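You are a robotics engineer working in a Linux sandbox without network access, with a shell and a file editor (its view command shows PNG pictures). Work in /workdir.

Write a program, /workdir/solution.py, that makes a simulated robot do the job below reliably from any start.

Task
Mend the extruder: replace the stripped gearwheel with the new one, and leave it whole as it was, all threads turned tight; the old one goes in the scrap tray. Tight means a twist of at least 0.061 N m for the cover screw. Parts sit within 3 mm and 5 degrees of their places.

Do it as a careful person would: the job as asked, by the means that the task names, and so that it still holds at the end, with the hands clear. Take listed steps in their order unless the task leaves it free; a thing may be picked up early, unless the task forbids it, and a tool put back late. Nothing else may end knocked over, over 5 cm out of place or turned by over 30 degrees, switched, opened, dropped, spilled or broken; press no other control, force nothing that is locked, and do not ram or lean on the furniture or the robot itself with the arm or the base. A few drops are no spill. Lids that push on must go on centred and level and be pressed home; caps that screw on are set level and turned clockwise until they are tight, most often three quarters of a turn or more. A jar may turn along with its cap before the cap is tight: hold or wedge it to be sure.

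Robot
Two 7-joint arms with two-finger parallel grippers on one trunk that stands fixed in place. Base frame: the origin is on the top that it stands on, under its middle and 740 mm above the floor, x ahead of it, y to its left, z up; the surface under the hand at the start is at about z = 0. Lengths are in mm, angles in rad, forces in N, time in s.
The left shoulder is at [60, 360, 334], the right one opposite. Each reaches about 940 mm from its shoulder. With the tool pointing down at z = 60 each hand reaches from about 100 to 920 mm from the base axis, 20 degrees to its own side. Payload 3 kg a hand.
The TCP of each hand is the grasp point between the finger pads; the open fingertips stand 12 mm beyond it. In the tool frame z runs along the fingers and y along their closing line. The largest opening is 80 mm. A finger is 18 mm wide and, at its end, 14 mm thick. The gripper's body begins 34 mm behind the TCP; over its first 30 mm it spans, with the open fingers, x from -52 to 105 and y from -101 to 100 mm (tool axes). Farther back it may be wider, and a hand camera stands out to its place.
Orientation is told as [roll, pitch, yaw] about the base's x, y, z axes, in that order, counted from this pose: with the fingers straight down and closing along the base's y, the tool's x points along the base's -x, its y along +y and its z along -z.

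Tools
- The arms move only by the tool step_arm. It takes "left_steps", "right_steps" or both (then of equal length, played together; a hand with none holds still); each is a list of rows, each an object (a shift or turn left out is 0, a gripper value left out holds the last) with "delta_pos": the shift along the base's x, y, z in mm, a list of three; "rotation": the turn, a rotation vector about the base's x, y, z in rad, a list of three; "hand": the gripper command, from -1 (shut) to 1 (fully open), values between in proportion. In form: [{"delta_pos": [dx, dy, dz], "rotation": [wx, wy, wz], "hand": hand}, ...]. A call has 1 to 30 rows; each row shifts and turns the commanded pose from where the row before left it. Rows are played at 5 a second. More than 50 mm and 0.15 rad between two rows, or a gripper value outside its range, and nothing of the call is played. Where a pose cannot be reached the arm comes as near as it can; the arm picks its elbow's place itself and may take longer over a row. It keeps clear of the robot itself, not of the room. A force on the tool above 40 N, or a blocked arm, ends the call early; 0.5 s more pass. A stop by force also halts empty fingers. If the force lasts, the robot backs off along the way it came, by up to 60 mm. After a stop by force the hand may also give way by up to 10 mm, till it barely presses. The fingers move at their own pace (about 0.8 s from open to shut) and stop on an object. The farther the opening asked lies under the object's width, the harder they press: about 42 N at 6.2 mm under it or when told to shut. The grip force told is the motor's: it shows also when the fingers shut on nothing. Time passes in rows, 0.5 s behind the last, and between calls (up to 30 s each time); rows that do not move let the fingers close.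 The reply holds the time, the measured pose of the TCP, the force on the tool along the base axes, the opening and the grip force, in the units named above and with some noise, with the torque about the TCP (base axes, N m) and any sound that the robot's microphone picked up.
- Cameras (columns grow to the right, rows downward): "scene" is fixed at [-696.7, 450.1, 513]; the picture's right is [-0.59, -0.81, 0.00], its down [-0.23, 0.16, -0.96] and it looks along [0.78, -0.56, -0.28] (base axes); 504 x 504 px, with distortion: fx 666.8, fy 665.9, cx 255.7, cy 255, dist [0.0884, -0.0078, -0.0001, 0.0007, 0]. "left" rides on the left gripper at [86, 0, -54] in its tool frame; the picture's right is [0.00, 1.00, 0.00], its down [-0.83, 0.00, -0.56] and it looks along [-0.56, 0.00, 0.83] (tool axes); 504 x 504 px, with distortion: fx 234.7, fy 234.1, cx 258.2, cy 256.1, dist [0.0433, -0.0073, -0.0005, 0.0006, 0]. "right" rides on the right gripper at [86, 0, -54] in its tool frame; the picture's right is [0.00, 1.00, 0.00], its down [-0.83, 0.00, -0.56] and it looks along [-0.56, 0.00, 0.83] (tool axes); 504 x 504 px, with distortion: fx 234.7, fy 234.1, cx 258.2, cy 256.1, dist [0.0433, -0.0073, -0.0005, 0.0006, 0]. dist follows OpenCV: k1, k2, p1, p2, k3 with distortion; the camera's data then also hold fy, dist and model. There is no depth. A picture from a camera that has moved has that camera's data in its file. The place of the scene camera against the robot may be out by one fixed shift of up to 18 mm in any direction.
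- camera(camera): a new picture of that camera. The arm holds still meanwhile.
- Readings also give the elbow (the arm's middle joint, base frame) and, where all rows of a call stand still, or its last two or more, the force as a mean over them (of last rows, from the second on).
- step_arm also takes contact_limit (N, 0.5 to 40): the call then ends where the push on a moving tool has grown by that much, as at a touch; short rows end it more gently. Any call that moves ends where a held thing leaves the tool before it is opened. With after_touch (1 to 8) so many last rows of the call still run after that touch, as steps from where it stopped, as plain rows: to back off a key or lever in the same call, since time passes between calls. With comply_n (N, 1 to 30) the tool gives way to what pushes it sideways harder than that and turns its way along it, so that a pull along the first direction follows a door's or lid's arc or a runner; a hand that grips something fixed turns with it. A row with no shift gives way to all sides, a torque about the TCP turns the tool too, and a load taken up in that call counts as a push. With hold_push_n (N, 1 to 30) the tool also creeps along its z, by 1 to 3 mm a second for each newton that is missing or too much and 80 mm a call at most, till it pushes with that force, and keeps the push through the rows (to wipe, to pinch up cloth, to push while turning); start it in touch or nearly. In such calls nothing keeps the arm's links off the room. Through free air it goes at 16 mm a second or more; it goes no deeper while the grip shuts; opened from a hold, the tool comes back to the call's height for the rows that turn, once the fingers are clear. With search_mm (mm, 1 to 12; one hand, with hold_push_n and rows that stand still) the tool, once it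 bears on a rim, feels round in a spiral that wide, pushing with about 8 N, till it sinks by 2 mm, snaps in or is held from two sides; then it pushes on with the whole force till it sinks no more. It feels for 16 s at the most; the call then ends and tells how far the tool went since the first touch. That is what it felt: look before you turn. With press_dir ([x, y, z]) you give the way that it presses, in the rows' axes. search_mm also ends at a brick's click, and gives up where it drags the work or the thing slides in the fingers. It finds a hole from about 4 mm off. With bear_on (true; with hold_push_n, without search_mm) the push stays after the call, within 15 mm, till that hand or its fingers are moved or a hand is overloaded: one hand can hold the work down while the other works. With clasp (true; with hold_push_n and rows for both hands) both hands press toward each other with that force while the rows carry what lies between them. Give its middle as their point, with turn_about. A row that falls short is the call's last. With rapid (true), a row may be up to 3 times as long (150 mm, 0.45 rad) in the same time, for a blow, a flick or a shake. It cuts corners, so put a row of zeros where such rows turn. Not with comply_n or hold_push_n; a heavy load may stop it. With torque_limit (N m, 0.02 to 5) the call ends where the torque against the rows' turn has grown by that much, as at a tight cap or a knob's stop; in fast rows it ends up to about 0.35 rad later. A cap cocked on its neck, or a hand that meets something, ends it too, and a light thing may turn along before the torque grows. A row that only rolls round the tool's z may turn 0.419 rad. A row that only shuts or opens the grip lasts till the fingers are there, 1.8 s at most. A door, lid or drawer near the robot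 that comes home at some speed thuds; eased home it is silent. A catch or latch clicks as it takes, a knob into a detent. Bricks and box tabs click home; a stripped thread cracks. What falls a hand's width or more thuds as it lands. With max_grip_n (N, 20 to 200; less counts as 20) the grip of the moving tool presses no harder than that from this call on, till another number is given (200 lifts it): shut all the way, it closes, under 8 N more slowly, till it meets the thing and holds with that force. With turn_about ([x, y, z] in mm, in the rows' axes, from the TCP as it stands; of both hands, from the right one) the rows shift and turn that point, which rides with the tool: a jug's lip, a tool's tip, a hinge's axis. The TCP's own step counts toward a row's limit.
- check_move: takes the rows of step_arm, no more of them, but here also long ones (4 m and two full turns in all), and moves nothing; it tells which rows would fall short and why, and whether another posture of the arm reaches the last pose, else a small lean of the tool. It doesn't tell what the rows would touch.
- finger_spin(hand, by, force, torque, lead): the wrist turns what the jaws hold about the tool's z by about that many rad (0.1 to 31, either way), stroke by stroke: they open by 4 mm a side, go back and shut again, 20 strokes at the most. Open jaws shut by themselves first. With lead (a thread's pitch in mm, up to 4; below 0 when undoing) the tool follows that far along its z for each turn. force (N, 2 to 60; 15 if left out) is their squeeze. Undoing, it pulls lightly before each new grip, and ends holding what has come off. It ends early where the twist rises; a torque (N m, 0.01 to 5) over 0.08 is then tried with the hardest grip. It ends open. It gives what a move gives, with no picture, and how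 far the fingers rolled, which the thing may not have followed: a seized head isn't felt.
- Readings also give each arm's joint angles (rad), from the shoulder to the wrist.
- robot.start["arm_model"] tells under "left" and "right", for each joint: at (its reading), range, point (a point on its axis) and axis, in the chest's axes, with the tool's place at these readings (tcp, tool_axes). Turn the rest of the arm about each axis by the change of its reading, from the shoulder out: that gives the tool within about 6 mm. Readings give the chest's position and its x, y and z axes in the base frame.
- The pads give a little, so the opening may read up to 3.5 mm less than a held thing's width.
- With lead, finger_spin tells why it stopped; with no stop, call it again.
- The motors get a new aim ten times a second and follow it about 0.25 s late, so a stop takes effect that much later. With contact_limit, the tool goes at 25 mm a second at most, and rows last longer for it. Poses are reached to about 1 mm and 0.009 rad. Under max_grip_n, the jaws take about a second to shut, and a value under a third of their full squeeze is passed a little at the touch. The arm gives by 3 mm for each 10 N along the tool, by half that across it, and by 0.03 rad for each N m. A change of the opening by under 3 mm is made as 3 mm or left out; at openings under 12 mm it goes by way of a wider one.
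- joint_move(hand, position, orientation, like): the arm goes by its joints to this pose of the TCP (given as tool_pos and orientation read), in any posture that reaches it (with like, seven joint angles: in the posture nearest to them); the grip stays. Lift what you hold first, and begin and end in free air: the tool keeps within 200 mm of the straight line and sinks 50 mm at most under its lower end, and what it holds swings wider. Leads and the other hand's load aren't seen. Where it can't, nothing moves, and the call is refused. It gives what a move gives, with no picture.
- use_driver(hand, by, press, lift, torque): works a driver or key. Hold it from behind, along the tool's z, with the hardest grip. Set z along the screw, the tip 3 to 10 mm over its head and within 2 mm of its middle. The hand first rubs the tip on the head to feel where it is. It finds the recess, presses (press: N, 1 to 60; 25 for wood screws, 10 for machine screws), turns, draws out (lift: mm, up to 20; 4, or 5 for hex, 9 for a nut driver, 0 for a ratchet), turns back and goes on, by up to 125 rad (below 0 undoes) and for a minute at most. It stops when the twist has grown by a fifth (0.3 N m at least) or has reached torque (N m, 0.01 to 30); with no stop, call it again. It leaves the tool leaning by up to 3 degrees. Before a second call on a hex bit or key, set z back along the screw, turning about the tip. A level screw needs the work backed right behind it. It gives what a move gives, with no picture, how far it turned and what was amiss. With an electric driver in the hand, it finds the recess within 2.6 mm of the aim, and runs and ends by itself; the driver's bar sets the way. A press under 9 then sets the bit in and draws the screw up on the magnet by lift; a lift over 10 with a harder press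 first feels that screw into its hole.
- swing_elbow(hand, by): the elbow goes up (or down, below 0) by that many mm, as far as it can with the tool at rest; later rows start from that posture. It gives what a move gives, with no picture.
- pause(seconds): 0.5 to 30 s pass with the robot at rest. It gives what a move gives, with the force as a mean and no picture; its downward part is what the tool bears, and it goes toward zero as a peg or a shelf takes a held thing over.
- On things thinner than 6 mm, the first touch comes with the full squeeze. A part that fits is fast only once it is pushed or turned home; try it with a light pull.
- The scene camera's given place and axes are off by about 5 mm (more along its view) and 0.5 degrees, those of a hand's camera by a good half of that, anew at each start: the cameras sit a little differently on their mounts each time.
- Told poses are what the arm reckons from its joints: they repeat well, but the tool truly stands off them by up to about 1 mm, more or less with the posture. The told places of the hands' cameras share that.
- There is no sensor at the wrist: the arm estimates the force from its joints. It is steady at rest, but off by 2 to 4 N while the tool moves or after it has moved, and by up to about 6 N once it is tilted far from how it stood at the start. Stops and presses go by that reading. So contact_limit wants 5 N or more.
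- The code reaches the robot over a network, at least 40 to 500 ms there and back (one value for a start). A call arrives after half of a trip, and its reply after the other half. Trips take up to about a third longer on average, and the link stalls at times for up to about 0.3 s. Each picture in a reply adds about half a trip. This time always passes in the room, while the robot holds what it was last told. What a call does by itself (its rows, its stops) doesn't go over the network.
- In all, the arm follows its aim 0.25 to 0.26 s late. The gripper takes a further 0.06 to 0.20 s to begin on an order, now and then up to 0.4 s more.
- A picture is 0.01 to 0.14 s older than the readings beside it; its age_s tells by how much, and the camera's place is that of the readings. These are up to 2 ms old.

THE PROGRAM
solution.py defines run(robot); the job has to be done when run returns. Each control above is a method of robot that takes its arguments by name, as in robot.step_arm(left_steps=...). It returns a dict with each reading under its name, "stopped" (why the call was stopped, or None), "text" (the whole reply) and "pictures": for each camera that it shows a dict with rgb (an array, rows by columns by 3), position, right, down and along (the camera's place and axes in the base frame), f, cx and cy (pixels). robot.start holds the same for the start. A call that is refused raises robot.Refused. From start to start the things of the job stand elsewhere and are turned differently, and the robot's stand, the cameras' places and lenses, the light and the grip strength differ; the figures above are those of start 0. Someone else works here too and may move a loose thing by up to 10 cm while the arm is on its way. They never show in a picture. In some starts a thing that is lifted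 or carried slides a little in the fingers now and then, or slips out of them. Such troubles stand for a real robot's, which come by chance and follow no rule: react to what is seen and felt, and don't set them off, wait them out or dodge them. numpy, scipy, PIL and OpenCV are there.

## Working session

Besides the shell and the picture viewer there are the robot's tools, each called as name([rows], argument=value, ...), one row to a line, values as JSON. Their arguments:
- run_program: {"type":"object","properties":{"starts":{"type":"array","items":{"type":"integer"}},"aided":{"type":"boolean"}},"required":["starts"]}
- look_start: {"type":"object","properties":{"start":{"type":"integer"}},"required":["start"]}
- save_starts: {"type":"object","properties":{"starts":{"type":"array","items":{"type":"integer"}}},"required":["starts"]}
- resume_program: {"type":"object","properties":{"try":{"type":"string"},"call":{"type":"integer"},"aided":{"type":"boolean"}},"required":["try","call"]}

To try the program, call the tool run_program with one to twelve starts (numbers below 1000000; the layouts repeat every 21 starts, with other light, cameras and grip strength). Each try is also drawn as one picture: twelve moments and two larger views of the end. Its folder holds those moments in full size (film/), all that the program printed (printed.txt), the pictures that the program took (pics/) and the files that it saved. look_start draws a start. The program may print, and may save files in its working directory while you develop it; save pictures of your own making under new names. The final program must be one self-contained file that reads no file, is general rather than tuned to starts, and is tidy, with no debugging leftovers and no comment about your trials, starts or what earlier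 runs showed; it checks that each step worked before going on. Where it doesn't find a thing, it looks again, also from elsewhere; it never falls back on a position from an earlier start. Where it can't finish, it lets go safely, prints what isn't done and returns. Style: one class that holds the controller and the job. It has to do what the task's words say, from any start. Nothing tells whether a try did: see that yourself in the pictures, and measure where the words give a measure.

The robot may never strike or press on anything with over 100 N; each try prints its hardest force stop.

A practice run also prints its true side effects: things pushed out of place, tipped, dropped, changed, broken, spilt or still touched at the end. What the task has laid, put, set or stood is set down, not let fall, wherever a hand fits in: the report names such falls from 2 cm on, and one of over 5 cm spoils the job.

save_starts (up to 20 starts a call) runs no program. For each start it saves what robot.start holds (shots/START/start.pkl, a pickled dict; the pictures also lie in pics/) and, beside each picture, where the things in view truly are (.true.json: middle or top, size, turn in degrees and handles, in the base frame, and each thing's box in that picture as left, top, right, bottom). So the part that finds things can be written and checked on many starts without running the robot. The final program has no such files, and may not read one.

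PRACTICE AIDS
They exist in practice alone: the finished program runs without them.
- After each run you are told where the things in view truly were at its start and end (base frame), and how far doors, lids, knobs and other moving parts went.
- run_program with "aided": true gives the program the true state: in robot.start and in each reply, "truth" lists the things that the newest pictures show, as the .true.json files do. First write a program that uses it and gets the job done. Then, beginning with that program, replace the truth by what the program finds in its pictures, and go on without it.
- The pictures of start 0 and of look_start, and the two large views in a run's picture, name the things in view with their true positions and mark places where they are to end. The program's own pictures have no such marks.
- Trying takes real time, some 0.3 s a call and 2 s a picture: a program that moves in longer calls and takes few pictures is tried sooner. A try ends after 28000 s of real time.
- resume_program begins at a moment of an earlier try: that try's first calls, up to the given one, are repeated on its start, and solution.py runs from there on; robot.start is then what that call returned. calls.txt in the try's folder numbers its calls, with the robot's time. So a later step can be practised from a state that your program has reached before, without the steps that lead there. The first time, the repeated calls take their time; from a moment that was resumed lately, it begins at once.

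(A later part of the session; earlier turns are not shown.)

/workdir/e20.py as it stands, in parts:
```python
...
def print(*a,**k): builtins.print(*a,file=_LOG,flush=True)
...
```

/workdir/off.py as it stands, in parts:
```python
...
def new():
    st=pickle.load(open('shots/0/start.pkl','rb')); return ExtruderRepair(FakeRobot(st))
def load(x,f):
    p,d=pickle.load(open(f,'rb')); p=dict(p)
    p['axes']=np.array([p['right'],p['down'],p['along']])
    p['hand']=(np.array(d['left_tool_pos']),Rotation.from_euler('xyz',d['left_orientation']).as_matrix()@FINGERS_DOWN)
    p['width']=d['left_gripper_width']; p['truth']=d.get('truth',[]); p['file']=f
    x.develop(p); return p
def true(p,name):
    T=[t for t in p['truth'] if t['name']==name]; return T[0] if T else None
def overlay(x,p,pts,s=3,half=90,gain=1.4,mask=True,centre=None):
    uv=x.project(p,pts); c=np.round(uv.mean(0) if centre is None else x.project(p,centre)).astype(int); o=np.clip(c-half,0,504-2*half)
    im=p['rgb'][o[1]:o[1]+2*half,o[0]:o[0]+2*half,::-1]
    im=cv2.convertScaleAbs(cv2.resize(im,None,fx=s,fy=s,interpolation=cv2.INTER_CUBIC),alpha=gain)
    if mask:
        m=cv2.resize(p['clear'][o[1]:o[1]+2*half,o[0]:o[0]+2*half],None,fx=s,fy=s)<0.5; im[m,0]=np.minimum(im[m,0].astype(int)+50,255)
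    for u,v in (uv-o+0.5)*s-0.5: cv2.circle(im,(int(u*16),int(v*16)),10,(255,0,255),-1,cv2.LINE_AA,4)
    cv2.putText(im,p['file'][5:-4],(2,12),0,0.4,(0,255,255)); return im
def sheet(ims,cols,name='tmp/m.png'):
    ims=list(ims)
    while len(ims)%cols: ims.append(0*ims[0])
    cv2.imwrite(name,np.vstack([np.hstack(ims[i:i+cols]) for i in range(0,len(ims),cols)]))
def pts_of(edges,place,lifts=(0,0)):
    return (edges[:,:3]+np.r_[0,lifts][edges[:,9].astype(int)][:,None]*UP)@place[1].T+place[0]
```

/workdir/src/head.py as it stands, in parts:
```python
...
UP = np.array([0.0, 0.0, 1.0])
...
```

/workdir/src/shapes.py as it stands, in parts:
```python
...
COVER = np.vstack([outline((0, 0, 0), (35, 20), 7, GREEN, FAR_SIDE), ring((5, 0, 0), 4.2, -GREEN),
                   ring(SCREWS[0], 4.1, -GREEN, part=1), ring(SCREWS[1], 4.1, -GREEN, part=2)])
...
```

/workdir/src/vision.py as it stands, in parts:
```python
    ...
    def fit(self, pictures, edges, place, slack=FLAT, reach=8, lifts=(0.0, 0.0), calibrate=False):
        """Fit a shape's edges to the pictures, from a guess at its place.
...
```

```bash
cd /workdir; ls runs/027_start6 | head -50; cut -c1-260 runs/027_start6/log.txt
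```

```text
calls.txt
film
film.png
log.txt
p001_survey.pkl
p002_survey.pkl
p003_survey.pkl
p004_find_extruder.pkl
p005_find_extruder.pkl
p006_find_extruder.pkl
p007_find_extruder.pkl
p008_find_extruder.pkl
p009_find_extruder.pkl
p010_see_screws.pkl
p011_see_screws.pkl
p012_see_screws.pkl
p013_see_screws.pkl
p014_survey.pkl
p015_survey.pkl
p016_survey.pkl
p017_grip_cover.pkl
p018_see_held_cover.pkl
p019_see_held_cover.pkl
p020_see_open_extruder.pkl
p021_scrap_old_gear.pkl
p022_scrap_old_gear.pkl
p023_scrap_old_gear.pkl
p024_scrap_old_gear.pkl
p025_see_open_extruder.pkl
p026_fit_new_gear.pkl
p027_fit_new_gear.pkl
p028_fit_new_gear.pkl
p029_fit_new_gear.pkl
p030_fit_new_gear.pkl
p031_fit_new_gear.pkl
pics
printed.txt
solution.py
    joint_move t=7.7 [0.365, -0.339, -1.911]
> find_extruder call 3 t=7.7 
  > survey call 3 t=7.7 
    pic1 call 6 t=10.0 [289.2,-60.0,380.2,-0.0,0.45] w=80.0 new[318,-357,16]y18t0 cov[253,-205,70]y-90t0 scr[253,-178,75]y-90t0 scr[253,-232,75]y-90t0 old[253,-210,62]y-90t0 tra[248,-55,13]y-90t0 bod[253,-205,37]y-90t0
    pic2 call 9 t=12.9 [299.8,-300.0,344.8,-0.0,0.35] w=80.0 drv[270,-441,78]y-88t1
    pic3 call 12 t=19.2 [260.3,-179.6,380.1,-3.1,0.35] w=80.0
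      fit  = (<[272.3,-440.0,147.6] [0.0,0.0,0.0]> [0.0,0.0] [0.98,0.93,1.0]) 
    find_driver  = [272.34,-439.98] 
      fit  = (<[362.1,91.2,148.9] [0.0,0.0,0.0]> [0.0,0.0] [0.78,0.0,0.84]) 
    find_driver  = [362.14,91.24] 
    find_leaflet  = ([382.09,-240.95] 0.11) 
      fit  = (<[247.6,-54.3,26.0] [0.0,0.0,90.0]> [0.0,0.0] [0.94,1.0,0.72]) 
      fit  = (<[247.6,-54.3,26.0] [0.0,0.0,-90.0]> [0.0,0.0] [0.95,1.0,0.7]) 
    search  = <[247.6,-54.3,26.0] [0.0,0.0,-90.0]> 
    fit  = (<[424.7,-239.8,78.3] [0.0,0.0,80.0]> [0.0,0.0] [0.08,0.15,0.37]) 
    fit  = (<[425.9,-239.4,78.3] [0.0,0.0,-97.7]> [0.0,0.0] [0.11,0.16,0.25]) 
    fit  = (<[253.4,-204.9,78.3] [0.0,0.0,90.1]> [0.0,0.0] [0.52,0.84,0.8]) 
    fit  = (<[253.4,-204.9,78.3] [0.0,0.0,-89.9]> [0.0,0.0] [0.58,0.98,0.95]) 
  search  = <[253.4,-204.9,78.3] [0.0,0.0,-89.9]> 
  approach  = [221.22,-202.98,127.72,-3.2,0.4] 
  pic4 call 15 t=23.8 [221.4,-203.0,127.2,-3.2,0.4] w=80.0
  approach  = [252.19,-194.52,136.35,-4.6,0.0] 
  pic5 call 18 t=27.9 [251.9,-194.6,136.5,-4.6,-0.0] w=80.0
  approach  = [243.06,-206.32,136.35,-3.0,0.0] 
  pic6 call 21 t=31.9 [243.1,-206.1,136.6,-3.0,-0.0] w=80.0
  approach  = [253.05,-215.25,136.35,-1.6,0.0] 
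  pic7 call 24 t=35.8 [252.8,-215.2,135.9,-1.6,0.0] w=80.0
  approach  = [263.75,-204.86,136.35,0.0,0.0] 
  pic8 call 27 t=39.9 [264.2,-205.6,136.2,0.0,0.0] w=80.0
  approach  = [283.0,-217.39,127.72,-0.4,0.4] 
  pic9 call 30 t=42.5 [283.6,-217.0,127.8,-0.4,0.4] w=80.0
  fit  = (<[253.3,-204.9,78.3] [0.0,0.0,-90.1]> [0.0,0.0] [0.56,0.48,0.41,0.41,0.64,0.73]) 
  fit  = (<[253.3,-204.9,78.3] [0.0,0.0,89.9]> [0.0,0.0] [0.45,0.38,0.33,0.36,0.55,0.59]) 
  fit  = (<[253.3,-204.9,78.3] [0.0,0.0,-90.1]> [0.0,0.0] [0.78,0.8,0.82,0.8,0.95,0.99,0.95,0.97,0.98]) 
    fit  = (<[271.2,-441.2,146.8] [0.0,0.0,0.0]> [0.0,0.0] [1.0,1.0,1.0]) 
  find_driver  = [271.19,-441.23] 
    fit  = (<[363.5,91.1,152.1] [0.0,0.0,0.0]> [0.0,0.0] [0.91,0.0,0.84]) 
  find_driver  = [363.54,91.12] 
  find_leaflet  = ([382.48,-241.57] 0.10) 
    fit  = (<[247.9,-54.3,26.0] [0.0,0.0,89.8]> [0.0,0.0] [1.0,1.0,1.0]) 
    fit  = (<[247.9,-54.3,26.0] [0.0,0.0,-90.2]> [0.0,0.0] [1.0,1.0,1.0]) 
  search  = <[247.9,-54.3,26.0] [0.0,0.0,89.8]> 
> take_off_cover call 30 t=42.5 
  > turn_screw call 30 t=42.5 (0 39.58 [0.0,0.0])
    stroke_ends ([253.34,-177.88,92.3]) = [[253.34,-177.88,92.3,-4.75,0.0],[253.34,-177.88,92.3,0.6,0.0]] 
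    pic10 call 35 t=55.4 [253.4,-178.2,114.0,-4.75,0.0] w=16.2
    fit  = (<[253.4,-204.7,78.3] [0.0,0.0,-89.9]> [0.1,-0.76] [0.84]) 
    lower ([253.39,-177.74,92.4,-4.75,0.0]) = 0.00 
    stroke z=92.9 w=6.9 tz=0.12 F=[-4.1, 2.5, 1.6]
    stroke z=93.7 w=6.2 tz=0.07 F=[-0.2, -0.1, 0.4]
    stroke z=94.3 w=6.2 tz=0.03 F=[-1.3, 0.5, 1.9]
    stroke z=94.8 w=6.2 tz=0.04 F=[-2.3, 1.1, 2.1]
    stroke z=95.6 w=6.2 tz=0.05 F=[-2.4, -0.7, 2.0]
    stroke z=96.1 w=6.3 tz=-0.08 F=[-2.0, 3.5, 2.2]
    stroke z=96.9 w=6.2 tz=0.07 F=[-1.2, 0.1, 0.7]
    stroke z=96.8 w=6.3 tz=-0.03 F=[-0.6, -0.2, 2.2]
    pic11 call 71 t=129.6 [253.9,-177.6,114.5,0.2,0.0] w=16.3 scr[254,-178,80]y99t0
    fit  = (<[253.5,-204.7,78.3] [0.0,0.0,-90.3]> [4.72,-0.17] [0.9]) 
  turn_screw  = [4.72,-0.17] 
  > turn_screw call 71 t=129.6 (1 40.88 [4.72,-0.17])
    stroke_ends ([253.32,-231.71,92.3]) = [[253.32,-231.71,92.3,-4.8,0.0],[253.32,-231.71,92.3,0.6,0.0]] 
    pic12 call 76 t=140.5 [253.6,-231.9,114.9,-4.8,0.0] w=16.3
    fit  = (<[253.6,-204.5,78.3] [0.0,0.0,-90.3]> [8.77,-0.33] [0.61]) 
    lower ([253.45,-231.46,92.3,-4.8,0.0]) = 0.20 
    stroke z=92.7 w=7.0 tz=0.07 F=[0.8, -1.2, 3.0]
    stroke z=93.4 w=7.1 tz=0.17 F=[-1.3, -0.9, 1.6]
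    stroke z=94.2 w=6.3 tz=0.02 F=[-0.2, 0.3, 1.5]
    stroke z=95.2 w=6.2 tz=-0.01 F=[-1.6, 1.2, 0.4]
    stroke z=95.3 w=6.2 tz=0.03 F=[-1.5, 0.7, 0.8]
    stroke z=96.3 w=6.3 tz=0.09 F=[-2.1, 0.7, 1.1]
    stroke z=97.1 w=6.2 tz=-0.11 F=[-0.6, 0.1, 1.4]
    stroke z=97.1 w=6.2 tz=-0.05 F=[-0.4, 0.2, 1.1]
    pic13 call 112 t=214.4 [253.5,-231.6,114.6,0.31,-0.0] w=16.2 scr[253,-178,80]y99t0 scr[253,-232,80]y109t0 bod[254,-205,37]y-90t0
    fit  = (<[253.4,-204.7,78.3] [0.0,0.0,-90.2]> [4.5,4.38] [0.7]) 
  turn_screw  = [4.5,4.38] 
  > survey call 112 t=214.4 
    pic14 call 115 t=217.8 [290.1,-59.6,380.1,0.0,0.45] w=16.2
    pic15 call 118 t=220.6 [299.9,-300.5,344.9,-0.0,0.35] w=16.2
    pic16 call 121 t=226.9 [259.9,-179.9,380.2,-3.1,0.35] w=16.2
      fit  = (<[271.2,-440.5,147.9] [0.0,0.0,0.0]> [0.0,0.0] [1.0,1.0,1.0]) 
    find_driver  = [271.25,-440.45] 
      fit  = (<[363.2,90.5,152.9] [0.0,0.0,0.0]> [0.0,0.0] [1.0,0.0,0.85]) 
    find_driver  = [363.2,90.54] 
    find_leaflet  = ([382.48,-241.57] 0.10) 
      fit  = (<[248.2,-54.2,26.0] [0.0,0.0,90.1]> [0.0,0.0] [1.0,0.98,1.0]) 
      fit  = (<[248.2,-54.2,26.0] [0.0,0.0,-89.9]> [0.0,0.0] [1.0,0.98,1.0]) 
    search  = <[248.2,-54.2,26.0] [0.0,0.0,90.1]> 
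  likely_gear_spots  = ([318.0,-358.0] [332.0,200.0] [224.0,-552.0] [422.0,156.0] [380.0,210.0] [268.0,-434.0]) 
  > grip_cover call 121 t=226.9 
    approach  = [253.38,-204.73,77.8,-1.57,-0.0] 
    pic17 call 125 t=233.8 [253.5,-204.8,103.6,-1.57,0.0] w=56.2
    fit  = (<[253.4,-204.9,78.3] [0.0,0.0,-90.2]> [4.21,-4.13] [0.61]) 
    lower ([253.39,-204.91,77.8,-1.57,-0.0]) = -0.60 
    hold  = True 
  grip_cover  = True 
  pic18 call 131 t=242.6 [253.6,-204.9,107.7,-1.57,0.0] w=39.5 cov[253,-205,101]y-90t0 scr[254,-178,106]y99t0 scr[254,-232,106]y109t0
  fit  = (<[253.6,-205.4,108.7] [0.2,-0.2,-90.2]> [-0.13,-0.28] [0.49]) 
  approach  = [108.11,-197.39,14.3,-1.57,0.0] 
  pic19 call 134 t=246.7 [107.7,-197.9,36.2,-1.57,0.0] w=39.5 cov[108,-198,29]y-90t0 scr[108,-171,34]y99t0 scr[108,-225,34]y109t0
  fit  = (<[108.0,-198.6,36.9] [0.2,-0.2,-90.1]> [-0.31,-0.33] [0.45]) 
    ! call 136 t=251.2 step_arm {'stopped': "stopped in row 10 (left hand): the force on the tool changed by as much as was asked; the commanded pose now lies on the row's line, as far along as the tool got", 'stopped in row 10 (left hand)': "the force on the 
  lower ([108.11,-197.39,14.3,-1.57,0.0] 4 8) = 0.60 
> scrap_old_gear call 138 t=253.8 
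  approach  = [252.39,-238.83,102.89,-1.6,0.4] 
  pic20 call 141 t=258.6 [252.6,-239.3,102.6,-1.59,0.4] w=55.5 cov[108,-199,8]y-90t0 scr[108,-171,13]y99t0 scr[108,-225,13]y109t0
  fit  = (<[253.6,-205.2,78.3] [0.0,0.0,-90.0]> [0.0,0.0] [0.89]) 
  approach  = [253.63,-210.18,66.5,-1.5,-0.0] 
  pic21 call 145 t=262.9 [253.9,-210.0,92.6,-1.5,0.0] w=37.5
  lower ([253.63,-210.18,66.5,-1.5,-0.0]) = -0.10 
  hold  = True 
  pic22 call 150 t=269.4 [253.8,-210.1,100.6,-1.5,0.0] w=24.5 old[254,-210,96]y-90t0
  approach  = [248.15,-54.27,24.4,-4.31,0.0] 
  pic23 call 153 t=276.4 [248.4,-54.5,69.4,-4.3,-0.0] w=24.4 old[248,-55,64]y108t0
  fit  = (<[248.2,-54.9,26.0] [0.0,0.0,90.1]> [0.0,0.0] [0.83]) 
    ! call 155 t=281.6 step_arm {'stopped': "stopped in row 9 (left hand): the force on the tool changed by as much as was asked; the commanded pose now lies on the row's line, as far along as the tool got", 'stopped in row 9 (left hand)': "the force on the to
  lower ([248.15,-54.27,24.4,-4.31,0.0] 4 8) = 0.10 
  pic24 call 158 t=284.8 [248.3,-54.0,69.4,-4.3,-0.0] w=37.4 old[249,-55,20]y108t0
> fit_new_gear call 158 t=284.8 
  approach  = [243.15,-172.72,102.89,-4.4,0.4] 
  pic25 call 161 t=287.4 [242.7,-173.0,103.1,-4.4,0.4] w=37.4
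  fit  = (<[253.5,-204.6,78.3] [0.0,0.0,-89.9]> [0.0,0.0] [0.89]) 
  approach  = [291.01,-326.75,47.03,-4.0,0.6] 
  pic26 call 164 t=291.0 [291.4,-326.8,47.0,-4.0,0.6] w=37.4
  approach  = [312.9,-348.94,73.05,-4.2,0.0] 
  pic27 call 167 t=293.7 [312.6,-349.3,72.8,-4.2,-0.0] w=37.4
  approach  = [318.0,-357.0,20.5,0.4,-0.0] 
  pic28 call 172 t=307.5 [318.6,-357.4,38.2,0.4,0.0] w=37.4
  lower ([318.0,-357.0,20.5,0.4,-0.0]) = 0.30 
  pic29 call 174 t=309.3 [318.4,-357.1,20.8,0.4,0.0] w=37.4
  hold  = True 
  pic30 call 177 t=312.2 [318.1,-356.7,38.3,0.4,0.0] w=24.2 new[318,-357,33]y18t0
  approach  = [253.19,-209.88,66.9,-1.58,0.0] 
  pic31 call 180 t=318.1 [253.3,-210.1,103.1,-1.58,0.0] w=24.1 new[253,-210,97]y-95t0
    ! call 182 t=322.4 step_arm {'stopped': "stopped in row 6 (left hand): the force on the tool changed by as much as was asked; the commanded pose now lies on the row's line, as far along as the tool got", 'stopped in row 6 (left hand)': "the force on the to
  lower ([253.19,-209.88,66.9,-1.58,0.0] 2 11) = 6.40 
Traceback (most recent call last):
  File "solution.py", line 1068, in run
    try: x.run()
         ~~~~~^^
  File "solution.py", line 995, in run
    self.fit_new_gear()
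    ~~~~~~~~~~~~~~~~~^^
  File "solution.py", line 1051, in w
    try: r=f(self,*a,**k)
           ~^^^^^^^^^^^^^
  File "solution.py", line 981, in fit_new_gear
    require(self.lower(pose, 2, 11) < 4, "missed")
    ~~~~~~~^^^^^^^^^^^^^^^^^^^^^^^^^^^^^^^^^^^^^^^
  File "solution.py", line 122, in require
    raise RuntimeError(trouble)
RuntimeError: missed

mount [-0.38  0.14 -1.99 -0.01  0.13 -0.21]
END 182 322.4
```

```bash
cd /workdir; for s in 21 1 28; do echo "=== $s"; grep -v -E "stroke z|^ +fit .*(26\.0|14[0-9]\.[0-9]|15[0-9]\.[0-9])\]|find_driver|find_leaflet|File|\^\^|~~~" runs/027_start$s/log.txt | sed -n '/take_off_cover/,$p' | cut -c1-220; done
```

```text
=== 21
> take_off_cover call 31 t=42.2 
  > turn_screw call 31 t=42.2 (0 39.58 [0.0,0.0])
    stroke_ends ([253.4,-278.3,92.3]) = [[253.4,-278.3,92.3,-4.8,0.0],[253.4,-278.3,92.3,0.55,0.0]] 
    pic10 call 36 t=54.6 [253.4,-278.6,113.9,-4.8,-0.01] w=15.7
    fit  = (<[253.3,-304.9,78.3] [0.0,0.0,-89.9]> [-0.3,-1.42] [0.54]) 
    approach  = [250.93,-283.72,133.13,-4.6,0.2] 
    pic11 call 39 t=56.9 [251.1,-284.2,132.7,-4.6,0.2] w=15.7
    fit  = (<[253.4,-305.2,78.3] [0.0,0.0,-90.2]> [-0.23,-0.01] [0.5]) 
    approach  = [252.2,-294.97,136.35,-4.6,0.0] 
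    pic12 call 42 t=58.8 [252.2,-295.5,136.0,-4.6,-0.0] w=15.7
    fit  = (<[253.3,-304.7,78.3] [0.0,0.0,-90.1]> [-0.7,-1.45] [0.62]) 
    lower ([253.35,-277.73,92.3,-4.8,0.0]) = 0.20 
    pic13 call 80 t=132.5 [253.5,-277.7,114.2,0.15,-0.0] w=16.2 cov[253,-304,70]y-90t0 scr[254,-278,80]y96t0 scr[253,-331,75]y-90t0 old[253,-309,62]y-90t0 bod[253,-304,37]y-90t0
    fit  = (<[253.5,-305.1,78.3] [0.0,0.0,-90.3]> [4.82,-0.03] [0.44]) 
    approach  = [274.61,-300.42,133.13,0.2,0.2] 
    pic14 call 83 t=134.6 [275.3,-300.5,133.0,0.2,0.2] w=16.2
    fit  = (<[253.5,-305.0,78.3] [0.0,0.0,-90.2]> [4.95,-0.21] [0.61]) 
  turn_screw  = [4.95,-0.21] 
  > turn_screw call 83 t=134.6 (1 41.26 [4.95,-0.21])
    stroke_ends ([253.42,-332.04,92.3]) = [[253.42,-332.04,92.3,-4.3,0.0],[253.42,-332.04,92.3,-1.7,0.0]] 
    ! call 85 t=135.8 check_move {'left hand would fall short': "row 18, 19, 28 (row 18: the arm would meet the robot's body; short by 22.0 mm and 0.0 rad; no clear posture reaches the last pose from here; it does with t
    stroke_ends ([253.42,-332.04,92.3]) = [[253.42,-332.04,92.3,-4.15,0.0],[253.42,-332.04,92.3,-1.7,0.0]] 
    ! call 86 t=135.8 check_move {'left hand would fall short': "row 18, 28 (row 18: the arm would meet the robot's body; short by 5.0 mm and 0.0 rad; no clear posture reaches the last pose from here; it does with the to
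    stroke_ends ([253.42,-332.04,92.3]) = [[253.42,-332.04,92.3,-4.0,0.0],[253.42,-332.04,92.3,-1.7,0.0]] 
    ! call 87 t=135.8 check_move {'left hand would fall short': "row 26 (row 26: the arm would meet the robot's body; short by 0.0 mm and 0.192 rad; no clear posture reaches the last pose from here; it does with the tool
    stroke_ends ([253.42,-332.04,92.3]) = [[253.42,-332.04,92.3,-4.0,0.0],[253.42,-332.04,92.3,-1.85,0.0]] 
    ! call 88 t=135.8 check_move {'left hand would fall short': "row 25 (row 25: the arm would meet the robot's body; short by 0.0 mm and 0.052 rad; no clear posture reaches the last pose from here; it does with the tool
    stroke_ends ([253.42,-332.04,92.3]) = [[253.42,-332.04,92.3,-4.0,0.0],[253.42,-332.04,92.3,-2.0,0.0]] 
    pic15 call 92 t=145.4 [253.9,-332.2,114.6,-4.0,-0.0] w=16.2
    fit  = (<[253.7,-305.1,78.3] [0.0,0.0,-90.4]> [4.95,-0.01] [0.56]) 
    approach  = [239.32,-288.59,133.13,-4.0,0.2] 
    pic16 call 95 t=147.6 [239.0,-288.6,133.4,-4.0,0.2] w=16.2
    fit  = (<[253.6,-304.8,78.3] [0.0,0.0,-90.6]> [4.43,-0.17] [0.52]) 
    approach  = [246.72,-297.17,136.35,-4.0,0.0] 
    pic17 call 98 t=149.6 [246.6,-297.3,136.3,-4.0,-0.0] w=16.2
    fit  = (<[253.7,-304.7,78.3] [0.0,0.0,-90.4]> [4.22,-0.2] [0.68]) 
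    lower ([253.55,-331.65,92.3,-4.0,0.0]) = 0.30 
    pic18 call 188 t=272.6 [253.7,-331.6,114.0,-2.04,-0.0] w=16.0 cov[254,-305,70]y-90t0 scr[254,-278,80]y95t0 scr[254,-332,80]y-87t0 old[254,-310,62]y-90t0 bod[254,-305,37]y-90t0
    fit  = (<[254.1,-305.7,78.3] [0.0,0.0,-90.0]> [4.82,4.12] [0.38]) 
    approach  = [248.78,-325.81,133.13,-1.8,0.2] 
    pic19 call 191 t=275.2 [248.4,-326.0,133.2,-1.8,0.2] w=16.0
    fit  = (<[254.2,-305.6,78.3] [0.0,0.0,-90.0]> [5.5,4.42] [0.67]) 
  turn_screw  = [5.5,4.42] 
  > survey call 191 t=275.2 
    pic20 call 194 t=279.4 [290.1,-60.2,379.5,0.0,0.45] w=16.0
    pic21 call 197 t=282.1 [300.1,-300.5,344.6,-0.0,0.35] w=16.0
    pic22 call 200 t=288.3 [260.0,-179.9,380.2,-3.1,0.35] w=16.0
    search  = <[248.4,-155.4,26.0] [0.0,0.0,89.7]> 
  likely_gear_spots  = ([138.0,-228.0] [334.0,100.0] [308.0,214.0] [208.0,-510.0] [510.0,-190.0] [364.0,-18.0]) 
  > grip_cover call 200 t=288.3 
    ! call 202 t=291.5 check_move {'left hand would fall short': "row 12 (row 12: the arm would meet the robot's body; short by 25.0 mm and 0.0 rad; no clear posture reaches the last pose from here; it does with the tool
    approach  = [254.2,-305.61,78.64,-1.57,-0.1] 
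    pic23 call 205 t=295.3 [253.9,-305.7,104.5,-1.57,-0.1] w=56.2
    fit  = (<[254.1,-306.1,78.3] [0.0,0.0,-90.0]> [4.37,4.0] [0.34]) 
  grip_cover  = False 
Traceback (most recent call last):
RuntimeError: the cover could not be gripped

mount [ 0.14  2.   -6.52  0.05  0.02 -0.15]
END 205 295.3
=== 1
> take_off_cover call 30 t=39.8 
  > turn_screw call 30 t=39.8 (0 39.58 [0.0,0.0])
    stroke_ends ([252.98,-128.49,92.3]) = [[252.98,-128.49,92.3,-4.75,0.0],[252.98,-128.49,92.3,0.65,0.0]] 
    pic10 call 35 t=51.9 [253.2,-129.1,114.2,-4.75,-0.0] w=15.7
    fit  = (<[253.0,-155.3,78.3] [0.0,0.0,-89.9]> [-0.3,-0.49] [0.83]) 
    lower ([252.97,-128.33,92.3,-4.75,0.0]) = 0.20 
    pic11 call 71 t=123.2 [253.1,-128.6,114.3,0.2,0.0] w=16.1 scr[254,-128,80]y122t0
    fit  = (<[253.1,-155.1,78.3] [0.0,0.0,-90.3]> [4.47,-0.21] [0.9]) 
  turn_screw  = [4.47,-0.21] 
  > turn_screw call 71 t=123.2 (1 41.24 [4.47,-0.21])
    stroke_ends ([252.97,-182.12,92.3]) = [[252.97,-182.12,92.3,-4.75,0.0],[252.97,-182.12,92.3,0.6,0.0]] 
    pic12 call 76 t=133.4 [252.9,-182.2,114.4,-4.75,0.0] w=16.1
    fit  = (<[253.3,-155.1,78.3] [0.0,0.0,-90.4]> [8.74,-0.24] [0.6]) 
    lower ([253.11,-182.09,92.3,-4.75,0.0]) = 0.40 
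    pic13 call 112 t=203.7 [253.3,-182.4,114.6,0.41,0.0] w=16.1 scr[253,-128,80]y122t0 scr[253,-182,80]y112t0
    fit  = (<[253.6,-155.5,78.3] [0.0,0.0,-90.3]> [4.51,4.03] [0.65]) 
  turn_screw  = [4.51,4.03] 
  > survey call 112 t=203.7 
    pic14 call 115 t=206.6 [290.5,-60.2,380.2,0.0,0.45] w=16.1
    pic15 call 118 t=209.0 [300.0,-300.1,345.1,0.0,0.35] w=16.1
    pic16 call 121 t=214.9 [260.0,-180.0,379.9,-3.1,0.35] w=16.1
    search  = <[247.4,-5.5,26.0] [0.0,0.0,89.8]> 
  likely_gear_spots  = ([336.0,-282.0] [236.0,-360.0] [60.0,-278.0] [218.0,32.0] [256.0,214.0] [202.0,-448.0]) 
  > grip_cover call 121 t=214.9 
    approach  = [253.59,-155.48,77.8,-1.58,-0.0] 
    pic17 call 125 t=221.3 [253.6,-156.1,104.4,-1.57,0.0] w=56.3
    fit  = (<[253.3,-155.6,78.3] [0.0,0.0,-90.3]> [4.36,-4.07] [0.69]) 
    lower ([253.3,-155.64,77.8,-1.58,-0.0]) = 0.30 
    hold  = True 
  grip_cover  = True 
  pic18 call 131 t=229.4 [253.1,-155.5,108.1,-1.57,0.0] w=39.5 cov[253,-155,101]y-90t0 scr[253,-128,106]y122t0 scr[253,-182,106]y112t0
  fit  = (<[253.3,-155.3,109.0] [-0.0,-0.3,-90.3]> [0.35,-0.15] [0.48]) 
  approach  = [108.1,-186.46,14.7,-1.57,0.0] 
  pic19 call 134 t=233.2 [108.0,-186.9,36.5,-1.57,0.0] w=39.5 cov[108,-186,29]y-90t0 scr[108,-159,34]y122t0 scr[108,-213,34]y112t0
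  fit  = (<[108.1,-186.4,37.0] [-0.2,-0.4,-90.3]> [0.31,-0.07] [0.59]) 
    ! call 136 t=237.1 step_arm {'stopped': "stopped in row 9 (left hand): the force on the tool changed by as much as was asked; the commanded pose now lies on the row's line, as far along as the tool got", 'stopped in 
  lower ([108.1,-186.46,14.7,-1.57,0.0] 4 8) = 0.60 
> scrap_old_gear call 138 t=239.5 
  approach  = [252.6,-189.58,102.89,-1.6,0.4] 
  pic20 call 141 t=242.9 [252.7,-189.6,102.6,-1.59,0.4] w=55.3 cov[108,-186,8]y-90t0 scr[108,-160,13]y122t0 scr[108,-214,13]y112t0
  fit  = (<[252.9,-155.8,78.3] [0.0,0.0,-90.2]> [0.0,0.0] [0.87]) 
  approach  = [252.87,-160.79,66.5,-1.6,-0.0] 
  pic21 call 145 t=246.7 [253.0,-161.5,92.5,-1.59,-0.0] w=37.4
  lower ([252.87,-160.79,66.5,-1.6,-0.0]) = -0.00 
  hold  = True 
  pic22 call 150 t=252.9 [252.3,-160.7,100.1,-1.6,0.0] w=24.1 old[252,-160,95]y-90t0
  approach  = [247.32,-5.78,24.1,-4.31,-0.0] 
  pic23 call 153 t=259.3 [247.0,-5.8,68.5,-4.3,-0.0] w=24.1 old[247,-6,64]y115t0
    ! call 155 t=264.1 step_arm {'stopped': "stopped in row 9 (left hand): the force on the tool changed by as much as was asked; the commanded pose now lies on the row's line, as far along as the tool got", 'stopped in 
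  lower ([247.32,-5.78,24.1,-4.31,-0.0] 4 8) = 0.40 
  pic24 call 158 t=267.1 [247.2,-5.8,68.6,-4.31,-0.0] w=37.1 old[248,-6,20]y114t0
> fit_new_gear call 158 t=267.1 
  approach  = [242.4,-123.33,102.89,-4.4,0.4] 
  pic25 call 161 t=269.3 [242.1,-123.5,102.9,-4.4,0.4] w=37.1
  fit  = (<[253.3,-155.3,78.3] [0.0,0.0,-90.2]> [0.0,0.0] [0.89]) 
  approach  = [315.65,-245.83,78.31,-4.2,0.6] 
  pic26 call 164 t=272.2 [315.5,-246.4,77.9,-4.19,0.6] w=37.1
  approach  = [329.2,-274.13,73.05,-4.0,0.0] 
  pic27 call 167 t=274.7 [329.4,-274.9,72.7,-4.0,0.0] w=37.1
  approach  = [337.0,-282.0,20.5,-0.3,-0.0] 
  pic28 call 172 t=286.6 [336.8,-282.3,38.1,-0.29,-0.0] w=37.1
  lower ([337.0,-282.0,20.5,-0.3,-0.0]) = -0.10 
  pic29 call 174 t=288.1 [336.9,-282.0,20.4,-0.29,-0.0] w=37.1
  hold  = True 
  pic30 call 177 t=290.9 [337.1,-282.1,38.2,-0.29,-0.0] w=24.1 new[337,-282,33]y-37t0
    ! call 179 t=293.1 step_arm {'stopped': 'stopped in row 6 (left hand): the held thing left the tool; the commanded pose is now the measured one', 'heard': 'thud', 'stopped in row 6 (left hand)': 'the held thing left 
  approach  = None 
Traceback (most recent call last):
RuntimeError: no way for the gear

mount [-1.45  3.1  -0.84  0.1   0.11 -0.5 ]
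END 179 293.1
=== 28
> take_off_cover call 30 t=42.6 
  > turn_screw call 30 t=42.6 (0 39.58 [0.0,0.0])
    stroke_ends ([253.35,-127.84,92.3]) = [[253.35,-127.84,92.3,-4.75,0.0],[253.35,-127.84,92.3,0.65,0.0]] 
    pic10 call 35 t=55.3 [253.1,-127.8,114.2,-4.75,-0.0] w=16.0
    fit  = (<[252.9,-154.8,78.3] [0.0,0.0,-90.0]> [-0.17,-1.04] [0.82]) 
    lower ([252.93,-127.76,92.3,-4.75,0.0]) = -0.30 
    pic11 call 71 t=127.9 [253.3,-127.7,114.0,0.2,0.0] w=16.4 scr[253,-128,80]y105t0
    fit  = (<[253.3,-154.9,78.3] [0.0,0.0,-90.1]> [4.51,-0.1] [0.88]) 
  turn_screw  = [4.51,-0.1] 
  > turn_screw call 71 t=127.9 (1 40.38 [4.51,-0.1])
    stroke_ends ([253.26,-181.88,92.3]) = [[253.26,-181.88,92.3,-4.75,0.0],[253.26,-181.88,92.3,0.6,0.0]] 
    pic12 call 76 t=138.6 [254.1,-182.1,114.5,-4.75,0.0] w=16.4
    fit  = (<[253.2,-154.0,78.3] [0.0,0.0,-89.6]> [8.81,-0.28] [0.53]) 
    approach  = [246.64,-134.2,133.13,-4.4,0.2] 
    pic13 call 79 t=140.9 [246.4,-134.1,132.7,-4.39,0.2] w=16.4
    fit  = (<[253.5,-154.5,78.3] [0.0,0.0,-90.4]> [4.18,0.15] [0.78]) 
    lower ([253.33,-181.52,92.45,-4.75,0.0]) = -0.45 
    pic14 call 117 t=215.8 [253.1,-181.9,114.1,0.3,-0.0] w=16.4 cov[254,-155,70]y-89t0 scr[254,-129,80]y105t0 scr[254,-182,80]y171t0 old[254,-160,62]y-89t0 bod[254,-155,37]y-89t0
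    fit  = (<[254.0,-155.2,78.3] [0.0,0.0,-89.2]> [4.11,4.2] [0.72]) 
  turn_screw  = [4.11,4.2] 
  > survey call 117 t=215.8 
    pic15 call 120 t=219.0 [290.0,-59.7,379.8,0.0,0.44] w=16.4
    pic16 call 123 t=221.8 [300.0,-300.5,344.9,0.0,0.35] w=16.4
    pic17 call 126 t=227.9 [260.1,-180.5,379.7,-3.1,0.35] w=16.4
    search  = <[248.5,-4.3,26.0] [0.0,0.0,89.7]> 
  likely_gear_spots  = ([140.0,-220.0] [316.0,-382.0] [226.0,-502.0] [220.0,34.0] [292.0,-104.0] [412.0,-338.0]) 
  > grip_cover call 126 t=227.9 
    approach  = [254.0,-155.25,77.8,-1.56,-0.0] 
    pic18 call 130 t=235.4 [254.1,-155.2,104.1,-1.55,-0.0] w=56.2
    fit  = (<[254.0,-155.7,78.3] [0.0,0.0,-89.2]> [4.31,-4.23] [0.73]) 
    lower ([254.0,-155.67,77.8,-1.56,-0.0]) = 0.10 
    hold  = True 
  grip_cover  = True 
    ! call 134 t=241.7 step_arm {'stopped': "stopped in row 7 (left hand): the force on the tool changed by as much as was asked; the commanded pose now lies on the row's line, as far along as the tool got", 'stopped in 
Traceback (most recent call last):
RuntimeError: the cover is held

mount [ 0.46 -1.16 -2.38  0.21 -0.28 -0.25]
END 134 241.7
```

```bash
cd /workdir; tail -5 runs/027_start28/calls.txt | cut -c1-600; grep -E "stroke z" runs/027_start28/log.txt; grep "call 134" runs/027_start28/log.txt | cut -c1-600; tail -3 runs/027_start1/calls.txt | cut -c1-900
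```

```text
130 235.6 s camera
131 236.6 s step_arm
132 238.3 s step_arm
133 239.6 s step_arm
134 241.7 s step_arm
    stroke z=92.5 w=7.0 tz=0.03 F=[-3.1, 4.0, 1.4]
    stroke z=93.9 w=6.2 tz=0.03 F=[-4.5, 3.3, 1.1]
    stroke z=94.1 w=6.2 tz=-0.01 F=[-1.2, 0.1, 0.7]
    stroke z=94.9 w=6.2 tz=-0.12 F=[-1.5, -1.1, -1.1]
    stroke z=95.4 w=6.2 tz=0.0 F=[-3.5, 2.8, 0.2]
    stroke z=95.8 w=6.2 tz=-0.02 F=[-3.2, 2.7, -0.3]
    stroke z=96.7 w=6.2 tz=0.0 F=[-1.3, 0.7, 0.0]
    stroke z=96.2 w=6.2 tz=-0.03 F=[-1.0, -0.7, -0.6]
    stroke z=92.5 w=6.6 tz=0.06 F=[-3.2, -1.8, -0.2]
    stroke z=94.2 w=6.2 tz=0.03 F=[-2.1, -1.3, -0.1]
    stroke z=94.9 w=6.2 tz=0.0 F=[2.7, -2.4, -0.5]
    stroke z=95.1 w=6.2 tz=0.04 F=[1.5, -4.3, -0.7]
    stroke z=95.9 w=6.2 tz=-0.07 F=[-0.7, -3.9, -1.3]
    stroke z=96.6 w=6.2 tz=0.05 F=[0.3, -0.9, -0.1]
    stroke z=97.1 w=6.2 tz=-0.07 F=[0.5, 1.1, -0.4]
    stroke z=96.6 w=6.2 tz=0.07 F=[1.5, -2.8, -0.4]
    ! call 134 t=241.7 step_arm {'stopped': "stopped in row 7 (left hand): the force on the tool changed by as much as was asked; the commanded pose now lies on the row's line, as far along as the tool got", 'stopped in row 7 (left hand)': "the force on the tool changed by as much as was asked; the commanded pose now lies on the row's line, as far along as the
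177 290.9 s camera
178 291.3 s check_move
179 293.1 s step_arm
```

View /workdir/runs/027_start28/film.png

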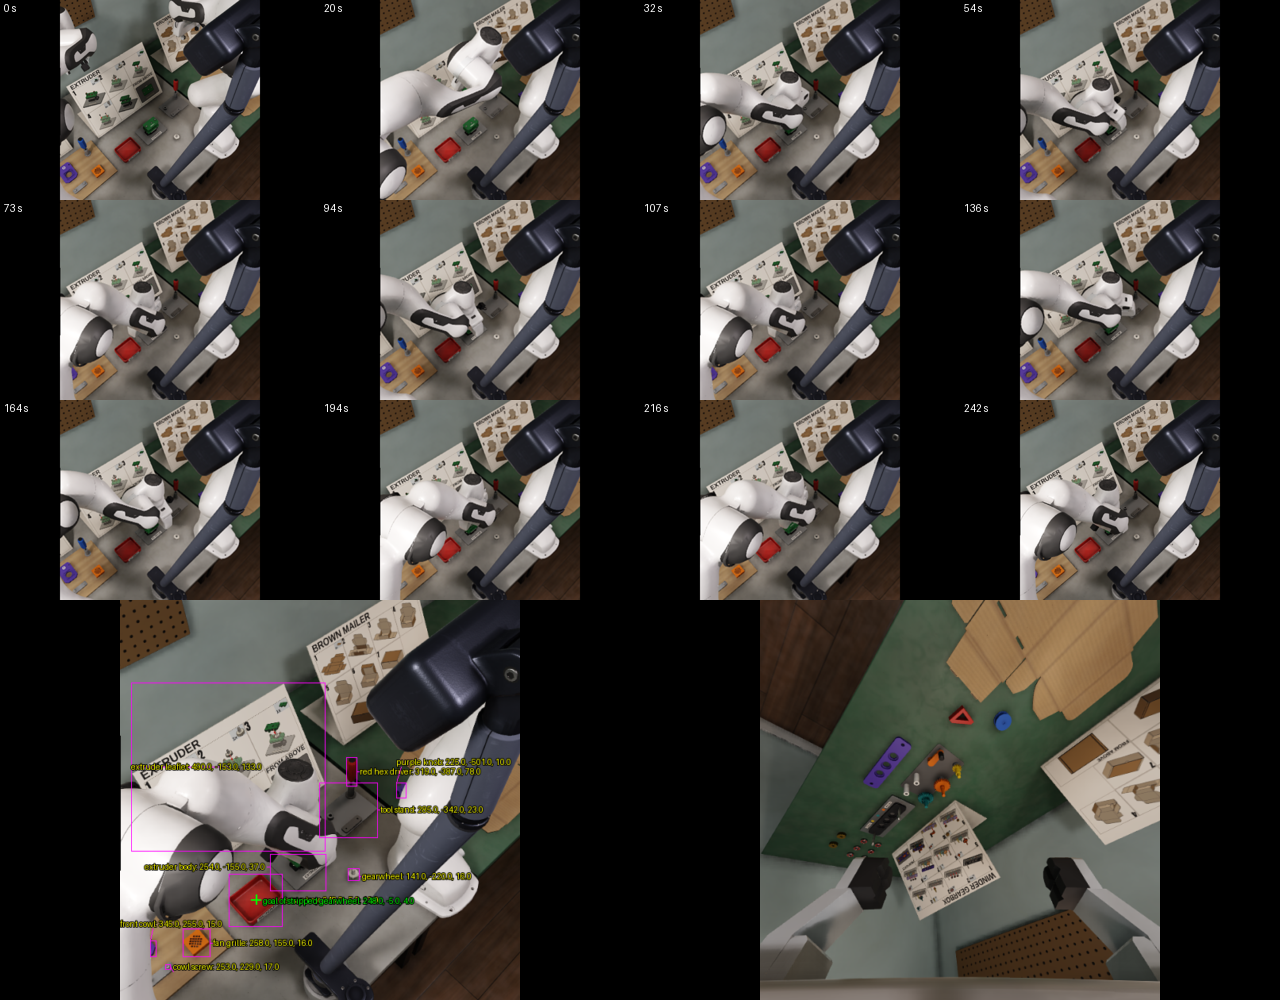

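```bash
cd /workdir; cat > tmp/a1.py <<'EOF'
exec(open('off.py').read())
x=new()
R='runs/027_start21/'
fs=sorted(glob.glob(R+'p0*.pkl'))
load(x,fs[0])
ims=[]
for n in (4,6,8,10,13,18,19,23):
    f=fs[n-1]; p=load(x,f); d=pickle.load(open(f,'rb'))[1]
    x.mount=pickle.load(open(fs[-1],'rb'))[1]['mount']
    pl=d['extruder']; lifts=(0,0) if n<13 else (4.4,0) if n<18 else (4.4,4.4)
    pl,l,seen=x.fit([p],COVER,pl,lifts=lifts); print(n,seen)
    ims.append(overlay(x,p,pts_of(COVER,pl,lifts)[::2],s=2,half=100,gain=1.0))
sheet(ims,4)
EOF
python3 tmp/a1.py
```

```text
4 [0.6]
6 [0.48]
8 [0.52]
10 [0.52]
13 [0.44]
18 [0.37]
19 [0.67]
23 [0.34]
```

View /workdir/tmp/m.png

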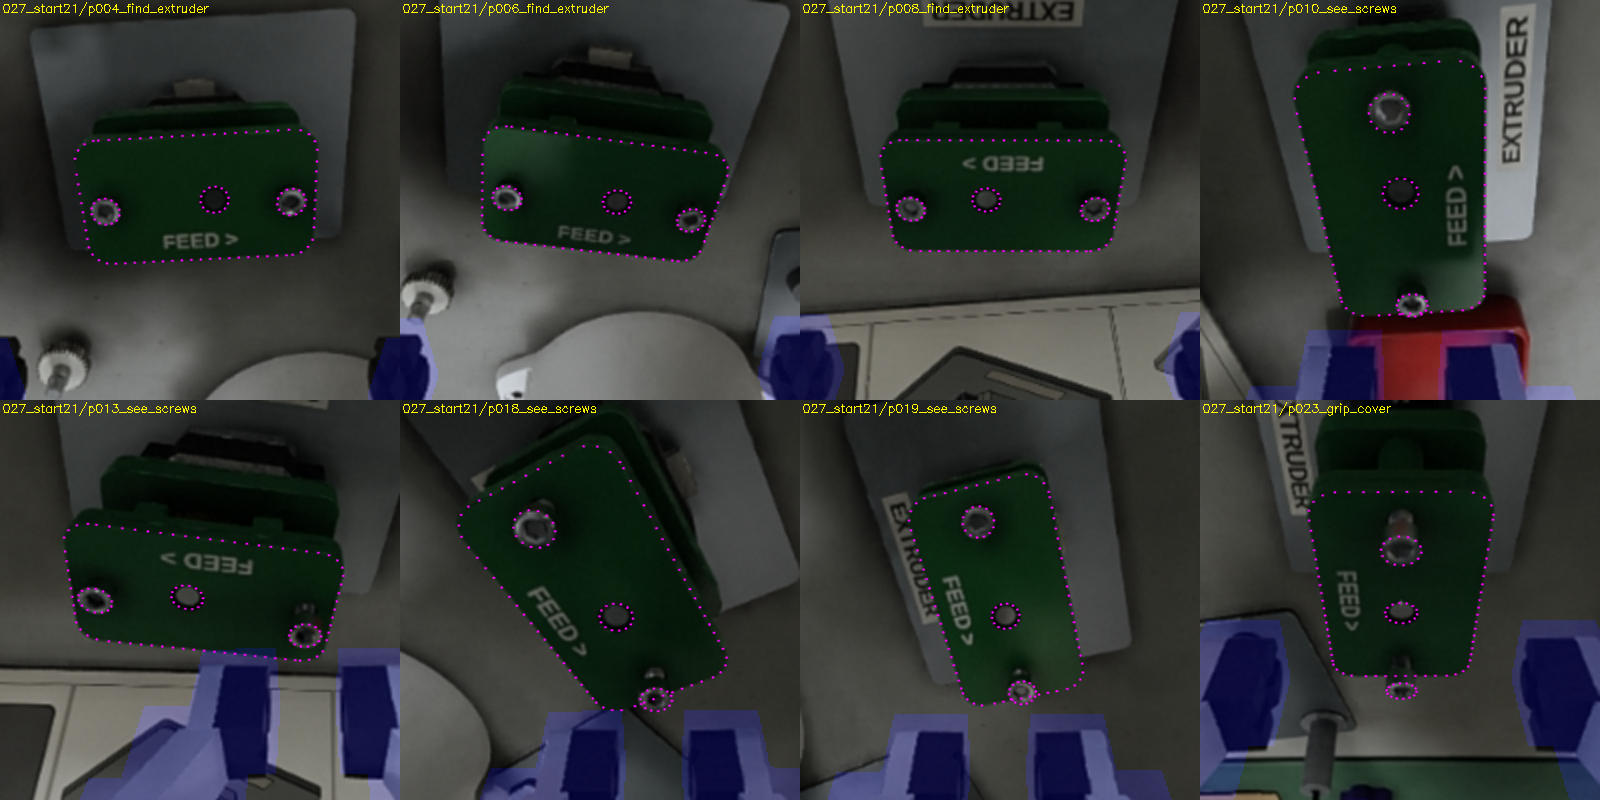

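```bash
cd /workdir; cat > tmp/a2.py <<'EOF'
exec(open('off.py').read())
x=new()
ims=[]
for R,ns in (('runs/027_start6/',(25,26,27,28,29,30,31)),('runs/027_start1/',(26,27,28,29,30))):
  fs=sorted(glob.glob(R+'p0*.pkl'))
  x.balance=None; load(x,fs[0])
  for n in ns:
    f=fs[n-1]; p=load(x,f); d=pickle.load(open(f,'rb'))[1]
    x.mount=d['mount']
    c=np.array(true(p,'gearwheel')['centre']) if n!=25 else d['extruder'][0]-25*UP
    if n==31: c=c-15*UP
    ims.append(overlay(x,p,c[None],s=3,half=66,gain=1.6,mask=False))
sheet(ims,4)
EOF
python3 tmp/a2.py
```

```text
(no output)
```

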